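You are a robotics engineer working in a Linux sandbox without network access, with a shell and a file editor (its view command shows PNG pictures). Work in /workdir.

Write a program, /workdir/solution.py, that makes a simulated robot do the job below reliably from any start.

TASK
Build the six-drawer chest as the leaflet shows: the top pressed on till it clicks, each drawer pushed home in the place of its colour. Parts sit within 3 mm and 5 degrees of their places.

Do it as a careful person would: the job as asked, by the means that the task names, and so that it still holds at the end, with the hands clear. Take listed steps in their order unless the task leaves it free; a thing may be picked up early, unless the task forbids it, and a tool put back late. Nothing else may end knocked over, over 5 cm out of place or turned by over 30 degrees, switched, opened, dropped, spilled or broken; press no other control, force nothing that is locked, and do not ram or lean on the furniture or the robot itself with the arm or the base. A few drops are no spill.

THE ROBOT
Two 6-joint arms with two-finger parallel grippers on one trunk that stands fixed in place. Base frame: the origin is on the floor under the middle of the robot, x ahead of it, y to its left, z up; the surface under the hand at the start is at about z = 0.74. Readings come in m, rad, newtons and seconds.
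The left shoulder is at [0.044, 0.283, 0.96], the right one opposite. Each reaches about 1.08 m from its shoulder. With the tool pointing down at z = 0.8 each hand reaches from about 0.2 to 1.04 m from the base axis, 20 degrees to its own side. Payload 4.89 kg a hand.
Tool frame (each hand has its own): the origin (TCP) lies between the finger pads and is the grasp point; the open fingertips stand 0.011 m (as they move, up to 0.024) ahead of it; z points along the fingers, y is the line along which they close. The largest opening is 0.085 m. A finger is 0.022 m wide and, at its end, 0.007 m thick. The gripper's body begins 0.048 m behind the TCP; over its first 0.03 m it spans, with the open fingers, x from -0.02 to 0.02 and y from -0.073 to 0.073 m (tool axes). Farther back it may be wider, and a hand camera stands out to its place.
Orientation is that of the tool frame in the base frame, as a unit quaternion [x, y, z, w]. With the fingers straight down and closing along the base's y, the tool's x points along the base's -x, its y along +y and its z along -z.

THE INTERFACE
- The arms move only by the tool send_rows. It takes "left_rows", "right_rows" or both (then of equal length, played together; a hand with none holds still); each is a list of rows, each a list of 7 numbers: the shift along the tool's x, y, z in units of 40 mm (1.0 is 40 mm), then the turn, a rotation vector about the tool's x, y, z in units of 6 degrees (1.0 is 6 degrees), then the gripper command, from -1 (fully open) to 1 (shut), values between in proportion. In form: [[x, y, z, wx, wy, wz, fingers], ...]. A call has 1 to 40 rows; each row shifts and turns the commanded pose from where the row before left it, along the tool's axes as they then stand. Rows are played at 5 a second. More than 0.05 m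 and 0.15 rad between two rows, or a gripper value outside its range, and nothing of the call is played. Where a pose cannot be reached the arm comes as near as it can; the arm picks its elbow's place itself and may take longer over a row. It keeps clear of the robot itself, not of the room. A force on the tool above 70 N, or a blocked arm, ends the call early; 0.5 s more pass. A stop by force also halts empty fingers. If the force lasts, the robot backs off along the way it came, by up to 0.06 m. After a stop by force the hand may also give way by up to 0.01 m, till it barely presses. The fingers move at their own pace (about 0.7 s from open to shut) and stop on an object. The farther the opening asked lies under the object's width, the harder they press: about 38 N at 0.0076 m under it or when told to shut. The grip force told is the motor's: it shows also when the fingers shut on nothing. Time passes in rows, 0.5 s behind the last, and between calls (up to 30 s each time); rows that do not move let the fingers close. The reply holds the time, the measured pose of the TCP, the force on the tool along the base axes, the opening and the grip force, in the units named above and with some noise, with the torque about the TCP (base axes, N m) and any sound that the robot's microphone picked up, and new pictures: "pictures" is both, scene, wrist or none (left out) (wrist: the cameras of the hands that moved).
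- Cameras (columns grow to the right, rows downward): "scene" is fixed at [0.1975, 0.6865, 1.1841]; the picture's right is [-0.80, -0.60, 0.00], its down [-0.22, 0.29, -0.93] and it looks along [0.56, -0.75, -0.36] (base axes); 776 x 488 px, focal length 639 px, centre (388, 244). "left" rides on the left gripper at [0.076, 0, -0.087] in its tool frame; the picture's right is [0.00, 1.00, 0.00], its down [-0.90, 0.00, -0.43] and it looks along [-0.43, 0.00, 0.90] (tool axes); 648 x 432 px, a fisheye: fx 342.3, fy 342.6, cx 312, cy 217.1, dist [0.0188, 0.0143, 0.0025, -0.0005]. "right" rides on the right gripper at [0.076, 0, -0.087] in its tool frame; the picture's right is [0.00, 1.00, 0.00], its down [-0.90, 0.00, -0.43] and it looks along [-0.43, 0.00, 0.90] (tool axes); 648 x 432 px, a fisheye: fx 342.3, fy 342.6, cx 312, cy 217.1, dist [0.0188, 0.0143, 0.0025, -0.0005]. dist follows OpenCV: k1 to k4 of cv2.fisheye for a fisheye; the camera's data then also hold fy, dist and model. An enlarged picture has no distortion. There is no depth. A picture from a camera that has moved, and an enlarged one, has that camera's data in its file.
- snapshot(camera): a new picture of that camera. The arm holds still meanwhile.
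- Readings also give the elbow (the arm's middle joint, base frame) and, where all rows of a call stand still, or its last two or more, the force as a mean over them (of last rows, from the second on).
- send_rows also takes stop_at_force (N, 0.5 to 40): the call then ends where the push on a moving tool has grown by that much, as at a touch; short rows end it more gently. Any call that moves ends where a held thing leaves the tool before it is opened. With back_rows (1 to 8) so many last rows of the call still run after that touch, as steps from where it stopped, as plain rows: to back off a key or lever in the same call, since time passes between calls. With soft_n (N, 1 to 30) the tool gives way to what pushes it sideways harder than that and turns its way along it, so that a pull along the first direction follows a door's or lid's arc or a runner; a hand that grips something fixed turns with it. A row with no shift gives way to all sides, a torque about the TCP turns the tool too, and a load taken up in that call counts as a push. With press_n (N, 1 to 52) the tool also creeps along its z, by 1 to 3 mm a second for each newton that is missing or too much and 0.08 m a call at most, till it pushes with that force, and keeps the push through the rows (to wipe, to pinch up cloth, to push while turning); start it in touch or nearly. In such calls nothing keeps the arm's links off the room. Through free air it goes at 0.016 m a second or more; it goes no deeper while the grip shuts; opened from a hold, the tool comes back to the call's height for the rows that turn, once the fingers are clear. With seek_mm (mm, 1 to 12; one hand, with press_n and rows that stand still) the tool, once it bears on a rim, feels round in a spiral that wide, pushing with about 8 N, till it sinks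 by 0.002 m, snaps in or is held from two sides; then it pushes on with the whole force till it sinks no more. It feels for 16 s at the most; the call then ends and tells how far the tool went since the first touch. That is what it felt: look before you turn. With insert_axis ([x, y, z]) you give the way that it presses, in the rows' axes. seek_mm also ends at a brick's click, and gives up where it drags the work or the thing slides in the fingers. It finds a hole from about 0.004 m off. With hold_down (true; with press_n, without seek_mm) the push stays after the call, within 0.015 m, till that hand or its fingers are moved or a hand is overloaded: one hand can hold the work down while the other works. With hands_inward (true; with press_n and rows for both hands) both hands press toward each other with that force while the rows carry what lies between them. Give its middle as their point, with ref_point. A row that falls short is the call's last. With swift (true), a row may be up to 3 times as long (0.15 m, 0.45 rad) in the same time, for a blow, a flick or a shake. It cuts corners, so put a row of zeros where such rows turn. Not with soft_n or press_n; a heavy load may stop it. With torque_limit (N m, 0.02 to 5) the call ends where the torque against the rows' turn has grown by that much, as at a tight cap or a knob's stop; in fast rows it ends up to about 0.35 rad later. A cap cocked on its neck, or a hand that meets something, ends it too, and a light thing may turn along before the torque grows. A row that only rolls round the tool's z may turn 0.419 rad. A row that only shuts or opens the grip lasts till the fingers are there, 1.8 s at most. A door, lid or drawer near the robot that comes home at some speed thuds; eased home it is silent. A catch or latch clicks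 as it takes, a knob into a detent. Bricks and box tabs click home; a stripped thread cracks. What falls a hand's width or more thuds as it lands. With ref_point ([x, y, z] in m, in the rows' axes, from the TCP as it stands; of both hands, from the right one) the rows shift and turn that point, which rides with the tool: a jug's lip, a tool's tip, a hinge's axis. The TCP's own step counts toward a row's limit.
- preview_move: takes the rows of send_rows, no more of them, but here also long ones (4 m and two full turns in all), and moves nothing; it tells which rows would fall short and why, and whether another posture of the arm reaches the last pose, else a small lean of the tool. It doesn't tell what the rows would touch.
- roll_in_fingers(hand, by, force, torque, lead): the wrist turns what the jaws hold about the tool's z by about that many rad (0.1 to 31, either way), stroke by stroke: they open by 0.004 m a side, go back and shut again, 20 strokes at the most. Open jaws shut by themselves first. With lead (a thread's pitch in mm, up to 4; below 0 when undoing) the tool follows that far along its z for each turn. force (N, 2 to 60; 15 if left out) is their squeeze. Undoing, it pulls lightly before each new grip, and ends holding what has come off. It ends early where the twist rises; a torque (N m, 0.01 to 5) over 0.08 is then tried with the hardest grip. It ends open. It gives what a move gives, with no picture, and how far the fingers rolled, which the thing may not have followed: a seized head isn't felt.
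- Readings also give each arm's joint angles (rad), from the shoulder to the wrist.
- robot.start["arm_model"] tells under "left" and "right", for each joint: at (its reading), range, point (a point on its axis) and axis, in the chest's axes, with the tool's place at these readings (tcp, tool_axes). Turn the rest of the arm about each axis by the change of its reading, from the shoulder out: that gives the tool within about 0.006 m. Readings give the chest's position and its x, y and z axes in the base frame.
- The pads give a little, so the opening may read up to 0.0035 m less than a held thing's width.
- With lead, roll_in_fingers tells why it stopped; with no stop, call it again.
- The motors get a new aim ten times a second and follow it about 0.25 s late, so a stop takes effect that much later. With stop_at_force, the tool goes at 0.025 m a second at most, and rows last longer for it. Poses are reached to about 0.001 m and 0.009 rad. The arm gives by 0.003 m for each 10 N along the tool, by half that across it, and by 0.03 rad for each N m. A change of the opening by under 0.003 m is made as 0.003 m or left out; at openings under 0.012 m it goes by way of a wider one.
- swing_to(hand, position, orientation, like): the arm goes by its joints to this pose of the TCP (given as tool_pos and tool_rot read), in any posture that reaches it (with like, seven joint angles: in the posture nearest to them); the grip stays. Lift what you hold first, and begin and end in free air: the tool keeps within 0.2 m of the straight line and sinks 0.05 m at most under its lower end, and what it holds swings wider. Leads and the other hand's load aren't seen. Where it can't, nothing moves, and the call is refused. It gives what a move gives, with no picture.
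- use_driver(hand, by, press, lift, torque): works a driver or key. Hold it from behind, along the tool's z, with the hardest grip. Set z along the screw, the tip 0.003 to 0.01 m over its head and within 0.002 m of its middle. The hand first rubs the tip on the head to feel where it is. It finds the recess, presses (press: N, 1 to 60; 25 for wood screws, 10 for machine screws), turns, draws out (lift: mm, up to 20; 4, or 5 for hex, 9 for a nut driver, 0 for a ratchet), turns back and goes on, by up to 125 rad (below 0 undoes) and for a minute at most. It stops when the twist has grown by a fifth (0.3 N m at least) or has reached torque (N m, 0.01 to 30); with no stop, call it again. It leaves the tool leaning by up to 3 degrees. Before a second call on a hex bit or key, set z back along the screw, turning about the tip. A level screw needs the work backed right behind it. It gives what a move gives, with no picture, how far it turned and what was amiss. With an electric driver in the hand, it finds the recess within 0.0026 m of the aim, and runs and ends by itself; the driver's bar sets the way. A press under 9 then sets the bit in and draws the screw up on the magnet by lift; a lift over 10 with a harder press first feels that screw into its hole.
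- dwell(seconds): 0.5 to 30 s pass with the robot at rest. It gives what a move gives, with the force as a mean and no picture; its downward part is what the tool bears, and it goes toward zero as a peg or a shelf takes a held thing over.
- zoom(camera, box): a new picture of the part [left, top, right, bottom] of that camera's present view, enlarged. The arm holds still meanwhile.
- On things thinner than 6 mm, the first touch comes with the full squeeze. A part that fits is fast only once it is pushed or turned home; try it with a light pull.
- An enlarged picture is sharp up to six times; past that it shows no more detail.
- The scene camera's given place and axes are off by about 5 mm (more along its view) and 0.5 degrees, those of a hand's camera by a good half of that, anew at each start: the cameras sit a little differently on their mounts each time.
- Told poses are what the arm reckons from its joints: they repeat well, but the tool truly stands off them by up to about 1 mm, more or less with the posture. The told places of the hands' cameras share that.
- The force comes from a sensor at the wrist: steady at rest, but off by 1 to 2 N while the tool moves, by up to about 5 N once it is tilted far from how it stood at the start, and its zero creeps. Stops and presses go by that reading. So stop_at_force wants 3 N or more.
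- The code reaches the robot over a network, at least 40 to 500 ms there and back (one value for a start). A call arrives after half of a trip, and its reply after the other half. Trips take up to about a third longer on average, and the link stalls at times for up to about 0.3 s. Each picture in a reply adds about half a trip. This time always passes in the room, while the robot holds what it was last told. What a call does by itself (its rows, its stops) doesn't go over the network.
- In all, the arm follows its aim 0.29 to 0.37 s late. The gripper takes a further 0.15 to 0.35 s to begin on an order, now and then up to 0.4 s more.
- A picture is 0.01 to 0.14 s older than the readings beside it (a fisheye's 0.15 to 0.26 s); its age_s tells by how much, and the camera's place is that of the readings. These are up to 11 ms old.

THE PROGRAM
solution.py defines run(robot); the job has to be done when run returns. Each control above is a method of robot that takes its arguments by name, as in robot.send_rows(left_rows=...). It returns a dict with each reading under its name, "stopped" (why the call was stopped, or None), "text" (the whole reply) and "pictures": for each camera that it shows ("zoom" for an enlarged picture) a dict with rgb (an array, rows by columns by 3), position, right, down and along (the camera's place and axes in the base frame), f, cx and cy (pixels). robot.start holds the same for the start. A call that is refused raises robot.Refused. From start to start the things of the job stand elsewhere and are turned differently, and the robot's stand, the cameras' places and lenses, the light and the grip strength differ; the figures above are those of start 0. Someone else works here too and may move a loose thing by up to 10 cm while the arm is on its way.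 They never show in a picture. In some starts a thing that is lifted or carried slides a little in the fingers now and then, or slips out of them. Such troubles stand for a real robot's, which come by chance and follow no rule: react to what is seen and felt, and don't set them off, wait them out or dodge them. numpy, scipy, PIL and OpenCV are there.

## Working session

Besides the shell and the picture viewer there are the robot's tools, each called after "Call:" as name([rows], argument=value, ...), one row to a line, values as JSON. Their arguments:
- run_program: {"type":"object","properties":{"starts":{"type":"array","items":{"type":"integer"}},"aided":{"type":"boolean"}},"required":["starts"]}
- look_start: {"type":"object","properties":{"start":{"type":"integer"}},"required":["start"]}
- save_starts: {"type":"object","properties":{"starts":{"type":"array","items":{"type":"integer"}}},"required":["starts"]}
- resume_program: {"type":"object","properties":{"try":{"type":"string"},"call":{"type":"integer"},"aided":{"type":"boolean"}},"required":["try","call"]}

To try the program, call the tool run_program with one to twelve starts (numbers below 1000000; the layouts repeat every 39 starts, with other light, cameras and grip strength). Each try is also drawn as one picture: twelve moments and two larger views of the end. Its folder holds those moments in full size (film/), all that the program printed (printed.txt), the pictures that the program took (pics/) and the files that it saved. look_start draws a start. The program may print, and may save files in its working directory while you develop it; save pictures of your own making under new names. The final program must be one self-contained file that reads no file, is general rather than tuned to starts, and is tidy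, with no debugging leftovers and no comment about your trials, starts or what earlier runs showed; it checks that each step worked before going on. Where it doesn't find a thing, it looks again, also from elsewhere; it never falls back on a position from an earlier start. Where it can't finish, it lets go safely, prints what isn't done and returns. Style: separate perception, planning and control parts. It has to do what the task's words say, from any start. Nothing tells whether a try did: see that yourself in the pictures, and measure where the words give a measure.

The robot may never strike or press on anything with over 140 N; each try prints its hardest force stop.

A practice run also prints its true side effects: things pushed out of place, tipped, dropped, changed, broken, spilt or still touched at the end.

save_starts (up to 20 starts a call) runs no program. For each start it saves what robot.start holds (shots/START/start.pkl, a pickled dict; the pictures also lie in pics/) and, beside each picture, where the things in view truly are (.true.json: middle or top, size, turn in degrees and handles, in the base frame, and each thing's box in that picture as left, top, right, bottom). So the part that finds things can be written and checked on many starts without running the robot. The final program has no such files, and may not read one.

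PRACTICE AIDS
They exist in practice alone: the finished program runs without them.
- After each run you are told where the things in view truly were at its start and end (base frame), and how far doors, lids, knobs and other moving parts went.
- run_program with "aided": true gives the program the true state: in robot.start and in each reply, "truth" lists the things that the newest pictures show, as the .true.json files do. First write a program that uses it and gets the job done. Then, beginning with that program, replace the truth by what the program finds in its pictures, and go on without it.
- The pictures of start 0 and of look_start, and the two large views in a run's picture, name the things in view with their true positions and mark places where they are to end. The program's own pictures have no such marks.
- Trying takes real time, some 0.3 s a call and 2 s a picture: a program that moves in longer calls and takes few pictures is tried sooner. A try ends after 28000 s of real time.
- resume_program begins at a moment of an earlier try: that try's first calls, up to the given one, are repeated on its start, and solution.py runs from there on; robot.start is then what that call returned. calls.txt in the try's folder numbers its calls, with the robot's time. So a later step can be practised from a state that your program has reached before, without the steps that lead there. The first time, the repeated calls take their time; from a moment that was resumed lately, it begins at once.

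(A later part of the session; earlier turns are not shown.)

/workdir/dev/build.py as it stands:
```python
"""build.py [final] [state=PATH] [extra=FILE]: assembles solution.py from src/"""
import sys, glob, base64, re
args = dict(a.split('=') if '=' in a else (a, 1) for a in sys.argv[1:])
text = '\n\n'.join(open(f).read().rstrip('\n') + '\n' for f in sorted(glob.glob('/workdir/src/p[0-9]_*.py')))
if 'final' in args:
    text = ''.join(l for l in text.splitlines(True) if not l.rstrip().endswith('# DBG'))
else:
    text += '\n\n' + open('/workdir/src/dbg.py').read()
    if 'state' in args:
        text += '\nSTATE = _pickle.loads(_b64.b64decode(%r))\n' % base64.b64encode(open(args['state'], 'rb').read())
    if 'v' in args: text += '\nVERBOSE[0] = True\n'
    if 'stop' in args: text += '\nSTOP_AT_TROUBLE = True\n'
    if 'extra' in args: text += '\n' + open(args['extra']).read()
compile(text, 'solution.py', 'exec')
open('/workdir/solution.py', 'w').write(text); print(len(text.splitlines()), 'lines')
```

```bash
cd /workdir && ls && ls runs 2>/dev/null | tail -5; diff -rq src dev/src_v20; wc -l solution.py dev/solution_v20.py
```

```text
dev
pics
runs
shots
solution.py
src
start0
038_start122
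038_start123
038_start124
038_start125
038_start126
  2597 solution.py
  2479 dev/solution_v20.py
  5076 total
```

```bash
cd /workdir && python3 dev/build.py final && diff solution.py dev/solution_v20.py && echo same; grep -n "DBG\|dbg\|open(\|pickle\|imwrite" solution.py | head; sed -n 1,60p solution.py; cat dev/lg.sh
```

```text
2479 lines
same
"""Builds the six-drawer chest from its kit, in the order of the leaflet.

The hands' cameras find the frame, the parts and the leaflet, by fitting the edges of the kit's
shapes to enlarged pictures. Each part is then fetched, measured in the fingers against the frame,
put in by feel, and looked at in its place before the next one follows. After any trouble the hands
are freed, all parts are looked for afresh, and the step is tried again.

Lengths are in millimetres, angles in degrees, forces in newtons. A pose is a 4x4 matrix in the
robot's base frame unless it is said to be relative to something else.

The parts of the program: geometry, the kit's and the gripper's shapes, perception, planning,
control, and the job itself.
"""
import copy
import functools
import itertools
from dataclasses import dataclass

import cv2
import numpy as np
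from scipy.spatial.transform import Rotation


class Trouble(Exception):
    """A step did not work; the message says what was seen or felt."""


class Lost(Trouble):
    """A part is no longer in the fingers."""

    def __init__(self, name, hand, last_pose):
        super().__init__(f"the {name} slipped out of the {hand} hand")
        self.last_pose = last_pose


# ======================================================================================
# Geometry
# ======================================================================================

def pose(position=(0, 0, 0), rotation=np.eye(3)):
    matrix = np.eye(4)
    matrix[:3, :3], matrix[:3, 3] = rotation, position
    return matrix


def shift(x=0.0, y=0.0, z=0.0):
    return pose((x, y, z))


def turn(x=0.0, y=0.0, z=0.0):
    return pose(rotation=Rotation.from_rotvec([x, y, z], degrees=True).as_matrix())


def inverse(matrix):
    return pose(-matrix[:3, 3] @ matrix[:3, :3], matrix[:3, :3].T)


def about(pivot, motion):
    """The motion, done about a pivot instead of the origin."""
    return pose(pivot) @ motion @ pose(-np.asarray(pivot, float))
# lg.sh RUN [from-pattern]: the log without the calls
grep -v "^\[ *[0-9]*\]     #\|CHECKPOINT\|eases\|candidate\|part in frame\|leaflet cluster\|settled\|marks\|^\[ *[0-9]*\] found\|fits \[[0-9.]*\]" /workdir/runs/$1/log.txt | sed 's/ frame (.*//; s/^\[ *[0-9]*\] //' | cut -c1-150
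```

```bash
cd /workdir && for d in runs/038_*; do echo "== $d"; cat $d/printed.txt | head -20; tail -1 $d/calls.txt | cut -c1-150; done
```

```text
== runs/038_start117
the bottom right drawer: the blue drawer is no longer where it was
The chest is built.
553 1133.0 s send_rows
== runs/038_start118
the upper left shelf: the shelf slipped out of the left hand
the bottom left drawer: the yellow drawer is no longer where it was
the bottom left drawer: the yellow drawer slipped out of the right hand
the top left drawer: the red drawer slipped out of the right hand
the top right drawer: the yellow drawer slipped out of the right hand
The chest is built.
685 1466.3 s send_rows
== runs/038_start119
The chest is built.
530 1051.1 s send_rows
== runs/038_start120
the back sheet: the back sheet slipped out of the left hand
the middle right drawer: the red drawer slipped out of the right hand
The chest is built.
553 1300.3 s send_rows
== runs/038_start121
the upper left shelf: the shelf slipped out of the left hand
The chest is built.
537 1063.3 s send_rows
== runs/038_start122
the top: the top slipped out of the right hand
the middle left drawer: the blue drawer slipped out of the right hand
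The chest is built.
558 1158.7 s send_rows
== runs/038_start123
the upper left shelf: the shelf slipped out of the left hand
The chest is built.
548 1135.9 s send_rows
== runs/038_start124
the lower left shelf: the shelf slipped out of the left hand
the bottom right drawer: the blue drawer slipped out of the right hand
the middle left drawer: the blue drawer slipped out of the right hand
The chest is built.
605 1304.1 s send_rows
== runs/038_start125
The chest is built.
531 1092.5 s send_rows
== runs/038_start126
The chest is built.
503 1029.7 s send_rows
```

Call:
run_program(starts=[127,128,129,130,131,132,133,134,135,136])

```text
start 127: the program ran to its end; ended at 1204 s after 537 calls; force stops 0; side effects: none; picture: runs/039_start127/film.png
truly, at the start (base frame, m): ribbed upright middle [0.9, 0.09, 0.811], turned -90.0 degrees; ribbed upright middle [0.9, 0.152, 0.811], turned -90.0 degrees; ribbed upright middle [0.9, 0.214, 0.811], turned -90.0 degrees; back sheet middle [0.88, 0.291, 0.811], turned 0.0 degrees; chest shelf middle [0.722, 0.052, 0.763], turned -90.0 degrees; chest shelf middle [0.722, 0.138, 0.763], turned -90.0 degrees; chest shelf middle [0.722, 0.224, 0.763], turned -90.0 degrees; chest shelf middle [0.722, 0.31, 0.763], turned -90.0 degrees; small yellow drawer middle [0.9, -0.362, 0.77], turned -76.0 degrees; small blue drawer middle [0.729, -0.22, 0.77], turned -90.0 degrees; small blue drawer middle [0.886, -0.498, 0.77], turned -100.0 degrees; small red drawer middle [0.899, -0.22, 0.77], turned -90.0 degrees; small red drawer middle [0.718, -0.421, 0.77], turned 115.0 degrees; small yellow drawer middle [0.729, -0.312, 0.77], turned -90.0 degrees; chest top middle [0.711, -0.07, 0.77], turned -90.0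 degrees
truly, at the end (base frame, m): ribbed upright middle [0.866, -0.136, 0.821], turned -90.0 degrees; ribbed upright middle [0.866, -0.07, 0.821], turned -90.0 degrees; ribbed upright middle [0.865, -0.005, 0.821], turned -90.0 degrees; back sheet middle [0.922, -0.07, 0.821], turned -90.0 degrees; chest shelf middle [0.864, -0.037, 0.799], turned -90.0 degrees; chest shelf middle [0.864, -0.103, 0.799], turned -90.0 degrees; chest shelf middle [0.863, -0.038, 0.84], turned -90.0 degrees; chest shelf middle [0.864, -0.104, 0.84], turned -90.0 degrees; small yellow drawer middle [0.852, -0.038, 0.78], turned -90.0 degrees; small blue drawer middle [0.853, -0.104, 0.78], turned -90.0 degrees; small blue drawer middle [0.852, -0.039, 0.821], turned -90.0 degrees; small red drawer middle [0.851, -0.038, 0.862], turned -90.0 degrees; small red drawer middle [0.853, -0.102, 0.821], turned -90.0 degrees; small yellow drawer middle [0.852, -0.103, 0.862], turned -90.0 degrees; chest top middle [0.867, -0.07, 0.9], turned -90.0 degrees
the middle right drawer: the red drawer is no longer where it was
The chest is built.

start 128: the program ran to its end; ended at 1377 s after 535 calls; force stops 0; side effects: none; picture: runs/039_start128/film.png
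truly, at the start (base frame, m): ribbed upright middle [0.85, 0.04, 0.811], turned -90.0 degrees; ribbed upright middle [0.85, 0.102, 0.811], turned -90.0 degrees; ribbed upright middle [0.85, 0.164, 0.811], turned -90.0 degrees; back sheet middle [0.83, 0.241, 0.811], turned 0.0 degrees; chest shelf middle [0.672, 0.002, 0.763], turned -90.0 degrees; chest shelf middle [0.672, 0.088, 0.763], turned -90.0 degrees; chest shelf middle [0.672, 0.174, 0.763], turned -90.0 degrees; chest shelf middle [0.672, 0.26, 0.763], turned -90.0 degrees; small yellow drawer middle [0.849, -0.362, 0.77], turned -90.0 degrees; small blue drawer middle [0.679, -0.27, 0.77], turned -90.0 degrees; small blue drawer middle [0.85, -0.515, 0.77], turned -123.0 degrees; small red drawer middle [0.86, -0.262, 0.77], turned 100.0 degrees; small red drawer middle [0.686, -0.491, 0.77], turned -60.0 degrees; small yellow drawer middle [0.655, -0.365, 0.77], turned -96.0 degrees; chest top middle [0.661, -0.12, 0.77], turned -90.0 degrees; chest frame middle [0.816, -0.12, 0.821], turned -90.0 degrees
truly, at the end (base frame, m): ribbed upright middle [0.816, -0.186, 0.821], turned -90.0 degrees; ribbed upright middle [0.816, -0.12, 0.821], turned -90.0 degrees; ribbed upright middle [0.816, -0.055, 0.821], turned -90.0 degrees; back sheet middle [0.872, -0.12, 0.821], turned -90.0 degrees; chest shelf middle [0.813, -0.088, 0.799], turned -90.0 degrees; chest shelf middle [0.814, -0.152, 0.799], turned -90.0 degrees; chest shelf middle [0.814, -0.087, 0.84], turned -90.0 degrees; chest shelf middle [0.813, -0.152, 0.84], turned -90.0 degrees; small yellow drawer middle [0.802, -0.088, 0.78], turned -90.0 degrees; small blue drawer middle [0.802, -0.153, 0.78], turned -90.0 degrees; small blue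 drawer middle [0.802, -0.087, 0.821], turned -90.0 degrees; small red drawer middle [0.802, -0.087, 0.862], turned -90.0 degrees; small red drawer middle [0.802, -0.153, 0.821], turned -90.0 degrees; small yellow drawer middle [0.802, -0.154, 0.862], turned -90.0 degrees; chest top middle [0.817, -0.12, 0.9], turned -90.0 degrees
the bottom right drawer: the blue drawer is no longer where it was
The chest is built.

start 129: the program ran to its end; ended at 1136 s after 557 calls; force stops 0; side effects: none; picture: runs/039_start129/film.png
truly, at the start (base frame, m): ribbed upright middle [0.9, 0.04, 0.811], turned -90.0 degrees; ribbed upright middle [0.9, 0.102, 0.811], turned -90.0 degrees; ribbed upright middle [0.9, 0.164, 0.811], turned -90.0 degrees; back sheet middle [0.88, 0.241, 0.811], turned 0.0 degrees; chest shelf middle [0.722, 0.002, 0.763], turned -90.0 degrees; chest shelf middle [0.722, 0.088, 0.763], turned -90.0 degrees; chest shelf middle [0.722, 0.174, 0.763], turned -90.0 degrees; chest shelf middle [0.722, 0.26, 0.763], turned -90.0 degrees; small yellow drawer middle [0.897, -0.393, 0.77], turned -93.0 degrees; small blue drawer middle [0.73, -0.27, 0.77], turned -90.0 degrees; small blue drawer middle [0.926, -0.513, 0.77], turned 156.0 degrees; small red drawer middle [0.9, -0.27, 0.77], turned -90.0 degrees; small red drawer middle [0.747, -0.493, 0.77], turned -72.0 degrees; small yellow drawer middle [0.73, -0.362, 0.77], turned -90.0 degrees; chest top middle [0.711, -0.12, 0.77], turned -90.0 degrees; chest kit board middle [0.805, -0.12, 0.758], turned -90.0 degrees
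truly, at the end (base frame, m): ribbed upright middle [0.866, -0.186, 0.821], turned -90.0 degrees; ribbed upright middle [0.866, -0.121, 0.821], turned -90.0 degrees; ribbed upright middle [0.866, -0.054, 0.821], turned -90.0 degrees; back sheet middle [0.922, -0.12, 0.821], turned -90.0 degrees; chest shelf middle [0.864, -0.088, 0.799], turned -90.0 degrees; chest shelf middle [0.863, -0.154, 0.799], turned -90.0 degrees; chest shelf middle [0.864, -0.088, 0.84], turned -90.0 degrees; chest shelf middle [0.863, -0.153, 0.84], turned -90.0 degrees; small yellow drawer middle [0.852, -0.087, 0.78], turned -90.0 degrees; small blue drawer middle [0.852, -0.154, 0.78], turned -90.0 degrees; small blue drawer middle [0.852, -0.087, 0.821], turned -90.0 degrees; small red drawer middle [0.852, -0.088, 0.862], turned -90.0 degrees; small red drawer middle [0.852, -0.153, 0.821], turned -90.0 degrees; small yellow drawer middle [0.851, -0.153, 0.862], turned -90.0 degrees; chest top middle [0.867, -0.12, 0.9], turned -90.0 degrees
The chest is built.

start 130: the program ran to its end; ended at 1144 s after 526 calls; force stops 0; side effects: none; picture: runs/039_start130/film.png
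truly, at the start (base frame, m): ribbed upright middle [0.85, 0.14, 0.811], turned -90.0 degrees; ribbed upright middle [0.85, 0.202, 0.811], turned -90.0 degrees; ribbed upright middle [0.85, 0.264, 0.811], turned -90.0 degrees; back sheet middle [0.83, 0.341, 0.811], turned 0.0 degrees; chest shelf middle [0.672, 0.102, 0.763], turned -90.0 degrees; chest shelf middle [0.672, 0.188, 0.763], turned -90.0 degrees; chest shelf middle [0.672, 0.274, 0.763], turned -90.0 degrees; chest shelf middle [0.672, 0.36, 0.763], turned -90.0 degrees; small yellow drawer middle [0.849, -0.262, 0.77], turned -90.0 degrees; small blue drawer middle [0.679, -0.17, 0.77], turned -90.0 degrees; small blue drawer middle [0.876, -0.406, 0.77], turned 6.0 degrees; small red drawer middle [0.849, -0.17, 0.77], turned -90.0 degrees; small red drawer middle [0.733, -0.372, 0.77], turned -134.0 degrees; small yellow drawer middle [0.679, -0.262, 0.77], turned -90.0 degrees; chest top middle [0.661, -0.02, 0.77], turned -90.0 degrees; chest frame middle [0.816, -0.02, 0.821], turned -90.0 degrees
truly, at the end (base frame, m): ribbed upright middle [0.816, -0.086, 0.821], turned -90.0 degrees; ribbed upright middle [0.815, -0.02, 0.821], turned -90.0 degrees; ribbed upright middle [0.816, 0.046, 0.821], turned -90.0 degrees; back sheet middle [0.872, -0.02, 0.821], turned -90.0 degrees; chest shelf middle [0.814, 0.013, 0.799], turned -90.0 degrees; chest shelf middle [0.814, -0.053, 0.799], turned -90.0 degrees; chest shelf middle [0.814, 0.013, 0.84], turned -90.0 degrees; chest shelf middle [0.813, -0.054, 0.84], turned -90.0 degrees; small yellow drawer middle [0.802, 0.013, 0.78], turned -90.0 degrees; small blue drawer middle [0.802, -0.053, 0.78], turned -90.0 degrees; small blue drawer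 middle [0.802, 0.013, 0.821], turned -90.0 degrees; small red drawer middle [0.802, 0.014, 0.862], turned -90.0 degrees; small red drawer middle [0.802, -0.053, 0.821], turned -90.0 degrees; small yellow drawer middle [0.802, -0.053, 0.862], turned -90.0 degrees; chest top middle [0.817, -0.02, 0.9], turned -90.0 degrees
the top left drawer: the red drawer did not come up with the fingers
The chest is built.

start 131: the program ran to its end; ended at 1134 s after 521 calls; force stops 0; side effects: none; picture: runs/039_start131/film.png
truly, at the start (base frame, m): ribbed upright middle [0.85, 0.09, 0.811], turned -90.0 degrees; ribbed upright middle [0.85, 0.152, 0.811], turned -90.0 degrees; ribbed upright middle [0.85, 0.214, 0.811], turned -90.0 degrees; back sheet middle [0.83, 0.291, 0.811], turned 0.0 degrees; chest shelf middle [0.672, 0.052, 0.763], turned -90.0 degrees; chest shelf middle [0.672, 0.138, 0.763], turned -90.0 degrees; chest shelf middle [0.672, 0.224, 0.763], turned -90.0 degrees; chest shelf middle [0.672, 0.31, 0.763], turned -90.0 degrees; small yellow drawer middle [0.849, -0.312, 0.77], turned -90.0 degrees; small blue drawer middle [0.679, -0.22, 0.77], turned -90.0 degrees; small blue drawer middle [0.876, -0.446, 0.77], turned 12.0 degrees; small red drawer middle [0.849, -0.22, 0.77], turned -90.0 degrees; small red drawer middle [0.673, -0.437, 0.77], turned 92.0 degrees; small yellow drawer middle [0.648, -0.357, 0.77], turned 90.0 degrees; chest top middle [0.661, -0.07, 0.77], turned -90.0 degrees; chest frame middle [0.816, -0.07, 0.821], turned -90.0 degrees
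truly, at the end (base frame, m): ribbed upright middle [0.816, -0.136, 0.821], turned -90.0 degrees; ribbed upright middle [0.816, -0.07, 0.821], turned -90.0 degrees; ribbed upright middle [0.816, -0.005, 0.821], turned -90.0 degrees; back sheet middle [0.872, -0.07, 0.821], turned -90.0 degrees; chest shelf middle [0.814, -0.037, 0.799], turned -90.0 degrees; chest shelf middle [0.814, -0.104, 0.799], turned -90.0 degrees; chest shelf middle [0.814, -0.037, 0.84], turned -90.0 degrees; chest shelf middle [0.814, -0.102, 0.84], turned -90.0 degrees; small yellow drawer middle [0.802, -0.037, 0.78], turned -90.0 degrees; small blue drawer middle [0.802, -0.104, 0.78], turned -90.0 degrees; small blue drawer middle [0.803, -0.037, 0.821], turned -90.0 degrees; small red drawer middle [0.802, -0.037, 0.862], turned -90.0 degrees; small red drawer middle [0.802, -0.103, 0.821], turned -90.0 degrees; small yellow drawer middle [0.802, -0.102, 0.862], turned -90.0 degrees; chest top middle [0.817, -0.07, 0.9], turned -90.0 degrees
The chest is built.

start 132: the program ran to its end; ended at 1149 s after 546 calls; force stops 0; side effects: none; picture: runs/039_start132/film.png
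truly, at the start (base frame, m): ribbed upright middle [0.9, 0.14, 0.811], turned -90.0 degrees; ribbed upright middle [0.9, 0.202, 0.811], turned -90.0 degrees; ribbed upright middle [0.9, 0.264, 0.811], turned -90.0 degrees; back sheet middle [0.88, 0.341, 0.811], turned 0.0 degrees; chest shelf middle [0.722, 0.102, 0.763], turned -90.0 degrees; chest shelf middle [0.722, 0.188, 0.763], turned -90.0 degrees; chest shelf middle [0.722, 0.274, 0.763], turned -90.0 degrees; chest shelf middle [0.722, 0.36, 0.763], turned -90.0 degrees; small yellow drawer middle [0.898, -0.263, 0.77], turned 84.0 degrees; small blue drawer middle [0.729, -0.17, 0.77], turned -90.0 degrees; small blue drawer middle [0.899, -0.354, 0.77], turned -90.0 degrees; small red drawer middle [0.899, -0.17, 0.77], turned -90.0 degrees; small red drawer middle [0.837, -0.444, 0.77], turned 74.0 degrees; small yellow drawer middle [0.729, -0.262, 0.77], turned -90.0 degrees; chest top middle [0.679, -0.037, 0.77], turned 84.0 degrees; chest kit board middle [0.805, -0.02, 0.758], turned -90.0 degrees
truly, at the end (base frame, m): ribbed upright middle [0.866, -0.086, 0.821], turned -90.0 degrees; ribbed upright middle [0.866, -0.02, 0.821], turned -90.0 degrees; ribbed upright middle [0.866, 0.045, 0.821], turned -90.0 degrees; back sheet middle [0.922, -0.02, 0.821], turned -90.0 degrees; chest shelf middle [0.863, 0.013, 0.799], turned -90.0 degrees; chest shelf middle [0.864, -0.054, 0.799], turned -90.0 degrees; chest shelf middle [0.864, 0.012, 0.84], turned -90.0 degrees; chest shelf middle [0.864, -0.053, 0.84], turned -90.0 degrees; small yellow drawer middle [0.852, -0.053, 0.862], turned -90.0 degrees; small blue drawer middle [0.852, -0.053, 0.78], turned -90.0 degrees; small blue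 drawer middle [0.852, 0.013, 0.821], turned -90.0 degrees; small red drawer middle [0.852, -0.053, 0.821], turned -90.0 degrees; small red drawer middle [0.852, 0.013, 0.862], turned -90.0 degrees; small yellow drawer middle [0.852, 0.013, 0.78], turned -90.0 degrees; chest top middle [0.867, -0.02, 0.9], turned -90.0 degrees
The chest is built.

start 133: the program ran to its end; ended at 1197 s after 534 calls; force stops 0; side effects: none; picture: runs/039_start133/film.png
truly, at the start (base frame, m): ribbed upright middle [0.85, -0.01, 0.811], turned -90.0 degrees; ribbed upright middle [0.85, 0.052, 0.811], turned -90.0 degrees; ribbed upright middle [0.85, 0.114, 0.811], turned -90.0 degrees; back sheet middle [0.83, 0.191, 0.811], turned 0.0 degrees; chest shelf middle [0.672, -0.048, 0.763], turned -90.0 degrees; chest shelf middle [0.672, 0.038, 0.763], turned -90.0 degrees; chest shelf middle [0.672, 0.124, 0.763], turned -90.0 degrees; chest shelf middle [0.672, 0.21, 0.763], turned -90.0 degrees; small yellow drawer middle [0.85, -0.412, 0.77], turned -90.0 degrees; small blue drawer middle [0.7, -0.31, 0.77], turned -83.0 degrees; small blue drawer middle [0.827, -0.538, 0.77], turned 141.0 degrees; small red drawer middle [0.85, -0.32, 0.77], turned -90.0 degrees; small red drawer middle [0.693, -0.565, 0.77], turned 180.0 degrees; small yellow drawer middle [0.68, -0.412, 0.77], turned -90.0 degrees; chest top middle [0.661, -0.17, 0.77], turned -90.0 degrees; chest kit board middle [0.755, -0.17, 0.758], turned -90.0 degrees
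truly, at the end (base frame, m): ribbed upright middle [0.816, -0.236, 0.821], turned -90.0 degrees; ribbed upright middle [0.816, -0.17, 0.821], turned -90.0 degrees; ribbed upright middle [0.816, -0.104, 0.821], turned -90.0 degrees; back sheet middle [0.872, -0.17, 0.821], turned -90.0 degrees; chest shelf middle [0.814, -0.137, 0.799], turned -90.0 degrees; chest shelf middle [0.814, -0.203, 0.799], turned -90.0 degrees; chest shelf middle [0.814, -0.137, 0.84], turned -90.0 degrees; chest shelf middle [0.814, -0.204, 0.84], turned -90.0 degrees; small yellow drawer middle [0.803, -0.137, 0.78], turned -90.0 degrees; small blue drawer middle [0.803, -0.204, 0.78], turned -90.0 degrees; small blue drawer middle [0.803, -0.136, 0.821], turned -90.0 degrees; small red drawer middle [0.803, -0.137, 0.862], turned -90.0 degrees; small red drawer middle [0.803, -0.202, 0.821], turned -90.0 degrees; small yellow drawer middle [0.802, -0.203, 0.862], turned -90.0 degrees; chest top middle [0.817, -0.17, 0.9], turned -90.0 degrees
the back sheet: the back sheet slipped out of the left hand
the top right drawer: the yellow drawer is no longer where it was
The chest is built.

start 134: the program ran to its end; ended at 1501 s after 626 calls; force stops 0; side effects: none; picture: runs/039_start134/film.png
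truly, at the start (base frame, m): ribbed upright middle [0.85, 0.04, 0.811], turned -90.0 degrees; ribbed upright middle [0.85, 0.102, 0.811], turned -90.0 degrees; ribbed upright middle [0.85, 0.164, 0.811], turned -90.0 degrees; back sheet middle [0.83, 0.241, 0.811], turned 0.0 degrees; chest shelf middle [0.672, 0.002, 0.763], turned -90.0 degrees; chest shelf middle [0.672, 0.088, 0.763], turned -90.0 degrees; chest shelf middle [0.672, 0.174, 0.763], turned -90.0 degrees; chest shelf middle [0.672, 0.26, 0.763], turned -90.0 degrees; small yellow drawer middle [0.849, -0.362, 0.77], turned -90.0 degrees; small blue drawer middle [0.679, -0.27, 0.77], turned -90.0 degrees; small blue drawer middle [0.9, -0.489, 0.77], turned -179.0 degrees; small red drawer middle [0.849, -0.27, 0.77], turned -90.0 degrees; small red drawer middle [0.779, -0.555, 0.769], turned 107.0 degrees; small yellow drawer middle [0.64, -0.523, 0.77], turned 155.0 degrees; chest top middle [0.661, -0.12, 0.77], turned -90.0 degrees
truly, at the end (base frame, m): ribbed upright middle [0.815, -0.186, 0.821], turned -90.0 degrees; ribbed upright middle [0.816, -0.12, 0.821], turned -90.0 degrees; ribbed upright middle [0.815, -0.054, 0.821], turned -90.0 degrees; back sheet middle [0.872, -0.12, 0.821], turned -90.0 degrees; chest shelf middle [0.813, -0.087, 0.799], turned -90.0 degrees; chest shelf middle [0.813, -0.153, 0.799], turned -90.0 degrees; chest shelf middle [0.814, -0.087, 0.84], turned -90.0 degrees; chest shelf middle [0.813, -0.153, 0.84], turned -90.0 degrees; small yellow drawer middle [0.802, -0.088, 0.78], turned -90.0 degrees; small blue drawer middle [0.802, -0.153, 0.78], turned -90.0 degrees; small blue drawer middle [0.802, -0.086, 0.821], turned -90.0 degrees; small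 red drawer middle [0.802, -0.086, 0.862], turned -90.0 degrees; small red drawer middle [0.802, -0.153, 0.821], turned -90.0 degrees; small yellow drawer middle [0.802, -0.152, 0.862], turned -90.0 degrees; chest top middle [0.817, -0.12, 0.9], turned -90.0 degrees
the lower right shelf: the shelf slipped out of the left hand
the top left drawer: the red drawer slipped out of the right hand
The chest is built.

start 135: the program ran to its end; ended at 1028 s after 497 calls; force stops 0; side effects: none; picture: runs/039_start135/film.png
truly, at the start (base frame, m): ribbed upright middle [0.85, 0.04, 0.811], turned -90.0 degrees; ribbed upright middle [0.85, 0.102, 0.811], turned -90.0 degrees; ribbed upright middle [0.85, 0.164, 0.811], turned -90.0 degrees; back sheet middle [0.83, 0.241, 0.811], turned 0.0 degrees; chest shelf middle [0.672, 0.002, 0.763], turned -90.0 degrees; chest shelf middle [0.672, 0.088, 0.763], turned -90.0 degrees; chest shelf middle [0.672, 0.174, 0.763], turned -90.0 degrees; chest shelf middle [0.672, 0.26, 0.763], turned -90.0 degrees; small yellow drawer middle [0.85, -0.362, 0.77], turned -90.0 degrees; small blue drawer middle [0.629, -0.269, 0.77], turned -71.0 degrees; small blue drawer middle [0.874, -0.518, 0.77], turned -36.0 degrees; small red drawer middle [0.85, -0.27, 0.77], turned -90.0 degrees; small red drawer middle [0.73, -0.522, 0.77], turned 139.0 degrees; small yellow drawer middle [0.68, -0.362, 0.77], turned -90.0 degrees; chest top middle [0.661, -0.12, 0.77], turned -90.0 degrees
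truly, at the end (base frame, m): ribbed upright middle [0.816, -0.186, 0.821], turned -90.0 degrees; ribbed upright middle [0.816, -0.12, 0.821], turned -90.0 degrees; ribbed upright middle [0.815, -0.054, 0.821], turned -90.0 degrees; back sheet middle [0.872, -0.12, 0.821], turned -90.0 degrees; chest shelf middle [0.814, -0.087, 0.799], turned -90.0 degrees; chest shelf middle [0.814, -0.153, 0.799], turned -90.0 degrees; chest shelf middle [0.814, -0.087, 0.84], turned -90.0 degrees; chest shelf middle [0.814, -0.153, 0.84], turned -90.0 degrees; small yellow drawer middle [0.802, -0.088, 0.78], turned -90.0 degrees; small blue drawer middle [0.802, -0.153, 0.78], turned -90.0 degrees; small blue drawer middle [0.802, -0.086, 0.821], turned -90.0 degrees; small red drawer middle [0.801, -0.087, 0.862], turned -90.0 degrees; small red drawer middle [0.802, -0.153, 0.821], turned -90.0 degrees; small yellow drawer middle [0.802, -0.152, 0.862], turned -90.0 degrees; chest top middle [0.817, -0.12, 0.9], turned -90.0 degrees
The chest is built.

start 136: the program ran to its end; ended at 311 s after 154 calls; force stops 0; side effects: none; picture: runs/039_start136/film.png
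truly, at the start (base frame, m): ribbed upright middle [0.85, 0.09, 0.811], turned -90.0 degrees; ribbed upright middle [0.85, 0.152, 0.811], turned -90.0 degrees; ribbed upright middle [0.85, 0.214, 0.811], turned -90.0 degrees; back sheet middle [0.83, 0.291, 0.811], turned 0.0 degrees; chest shelf middle [0.672, 0.052, 0.763], turned -90.0 degrees; chest shelf middle [0.672, 0.138, 0.763], turned -90.0 degrees; chest shelf middle [0.672, 0.224, 0.763], turned -90.0 degrees; chest shelf middle [0.672, 0.31, 0.763], turned -90.0 degrees; small yellow drawer middle [0.859, -0.308, 0.77], turned 86.0 degrees; small blue drawer middle [0.785, -0.495, 0.77], turned -90.0 degrees; small blue drawer middle [0.849, -0.404, 0.77], turned -90.0 degrees; small red drawer middle [0.849, -0.22, 0.77], turned -90.0 degrees; small red drawer middle [0.679, -0.369, 0.77], turned 79.0 degrees; small yellow drawer middle [0.7, -0.255, 0.77], turned -85.0 degrees; chest top middle [0.661, -0.07, 0.77], turned -90.0 degrees; chest frame middle [0.816, -0.07, 0.821], turned -90.0 degrees
truly, at the end (base frame, m): ribbed upright middle [0.85, 0.09, 0.811], turned -90.0 degrees; ribbed upright middle [0.85, 0.152, 0.811], turned -90.0 degrees; ribbed upright middle [0.85, 0.214, 0.811], turned -90.0 degrees; back sheet middle [0.83, 0.291, 0.811], turned 0.0 degrees; chest shelf middle [0.672, 0.052, 0.763], turned -90.0 degrees; chest shelf middle [0.672, 0.138, 0.763], turned -90.0 degrees; chest shelf middle [0.672, 0.224, 0.763], turned -90.0 degrees; chest shelf middle [0.672, 0.31, 0.763], turned -90.0 degrees; small yellow drawer middle [0.859, -0.308, 0.77], turned 86.0 degrees; small blue drawer middle [0.785, -0.495, 0.77], turned -90.0 degrees; small blue drawer middle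 [0.849, -0.404, 0.77], turned -90.0 degrees; small red drawer middle [0.849, -0.22, 0.77], turned -90.0 degrees; small red drawer middle [0.679, -0.369, 0.77], turned 79.0 degrees; small yellow drawer middle [0.7, -0.255, 0.77], turned -85.0 degrees; chest top middle [0.661, -0.07, 0.77], turned -90.0 degrees
The survey: the leaflet's drawing of the finished chest cannot be read
The survey: the leaflet's drawing of the finished chest cannot be read
The survey: the leaflet's drawing of the finished chest cannot be read
Stopping: the survey did not succeed
Not done: the whole chest
```

```bash
cd /workdir; ls runs/039_start136/pics | head -80; grep -n "leaflet\|Leaflet" src/*.py | head -50
```

```text
000_left.json
000_left.png
000_right.json
000_right.png
000_scene.json
000_scene.png
001_left.json
001_left.png
002_right.json
002_right.png
006_zoom.json
006_zoom.png
010_zoom.json
010_zoom.png
012_zoom.json
012_zoom.png
015_zoom.json
015_zoom.png
017_zoom.json
017_zoom.png
021_zoom.json
021_zoom.png
024_zoom.json
024_zoom.png
026_zoom.json
026_zoom.png
029_zoom.json
029_zoom.png
050_zoom.json
050_zoom.png
052_zoom.json
052_zoom.png
054_zoom.json
054_zoom.png
057_zoom.json
057_zoom.png
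059_zoom.json
059_zoom.png
063_zoom.json
063_zoom.png
066_zoom.json
066_zoom.png
068_zoom.json
068_zoom.png
072_zoom.json
072_zoom.png
075_zoom.json
075_zoom.png
077_zoom.json
077_zoom.png
079_zoom.json
079_zoom.png
082_zoom.json
082_zoom.png
086_zoom.json
086_zoom.png
088_zoom.json
088_zoom.png
090_zoom.json
090_zoom.png
093_zoom.json
093_zoom.png
112_zoom.json
112_zoom.png
114_zoom.json
114_zoom.png
117_zoom.json
117_zoom.png
119_zoom.json
119_zoom.png
121_zoom.json
121_zoom.png
125_zoom.json
125_zoom.png
127_zoom.json
127_zoom.png
129_zoom.json
129_zoom.png
133_zoom.json
133_zoom.png
src/dbg.py:43:              leaflet=(sc.leaflet.centres, sc.leaflet.axes, sc.leaflet.halves), model=b.robot.start["arm_model"], taken={h: a.taken_from for h, a in b.arms.items()},
src/dbg.py:50:    sc = b.scene; sc.frame, sc.parts, sc.colours, sc.leaflet, sc.surveyed = bodies[0], bodies[1:], st["colours"], Boxes(*st["leaflet"]), True
src/dbg.py:59:    for step in leaflet_steps(sc.colours):
src/p0_geometry.py:1:"""Builds the six-drawer chest from its kit, in the order of the leaflet.
src/p0_geometry.py:3:The hands' cameras find the frame, the parts and the leaflet, by fitting the edges of the kit's
src/p1_shapes.py:161:# The leaflet leans back on a stand; this is the space around it, relative to its drawing of the finished chest.
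src/p2_perception.py:596:def read_leaflet(view, least_fill):
src/p2_perception.py:622:        debug_print("  leaflet cluster", pixels.mean(0).round(), len(pixels), winners.tolist(), round(fill, 2))  # DBG
src/p3_planning.py:169:        self.leaflet = Boxes.spanning([])
src/p3_planning.py:274:        return Boxes.joined([table, self.stands, self.leaflet, *(body.hull for body in self.without(*ignored))])
src/p3_planning.py:300:def leaflet_steps(colours):
src/p3_planning.py:301:    """The steps in the leaflet's order, with the drawers' colours by row and column."""
src/p5_job.py:98:    """Finds the frame, calibrates the cameras on it, finds the parts and reads the leaflet."""
src/p5_job.py:108:                self.read_leaflet()
src/p5_job.py:171:    def read_leaflet(self):
src/p5_job.py:172:        """Reads the drawers' colours from two places, which also tells where the leaflet stands."""
src/p5_job.py:181:            glimpse = read_leaflet(wide, least_fill=0.1)
src/p5_job.py:186:            reading = read_leaflet(close, least_fill=0.3)
src/p5_job.py:193:                    self.scene.leaflet = LEAFLET.at(pose(drawing))
src/p5_job.py:194:                    debug_print("leaflet", reading[0], drawing.round())  # DBG
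src/p5_job.py:196:        raise Trouble("the leaflet's drawing of the finished chest cannot be read")
src/p5_job.py:245:        for boxes, margin in ((scene.leaflet, 20), (Boxes.joined(body.hull for body in scene.bodies), 2)):
src/p7_build.py:2:    """Carries out the steps of the leaflet."""
src/p7_build.py:263:        steps = leaflet_steps(builder.scene.colours)
```

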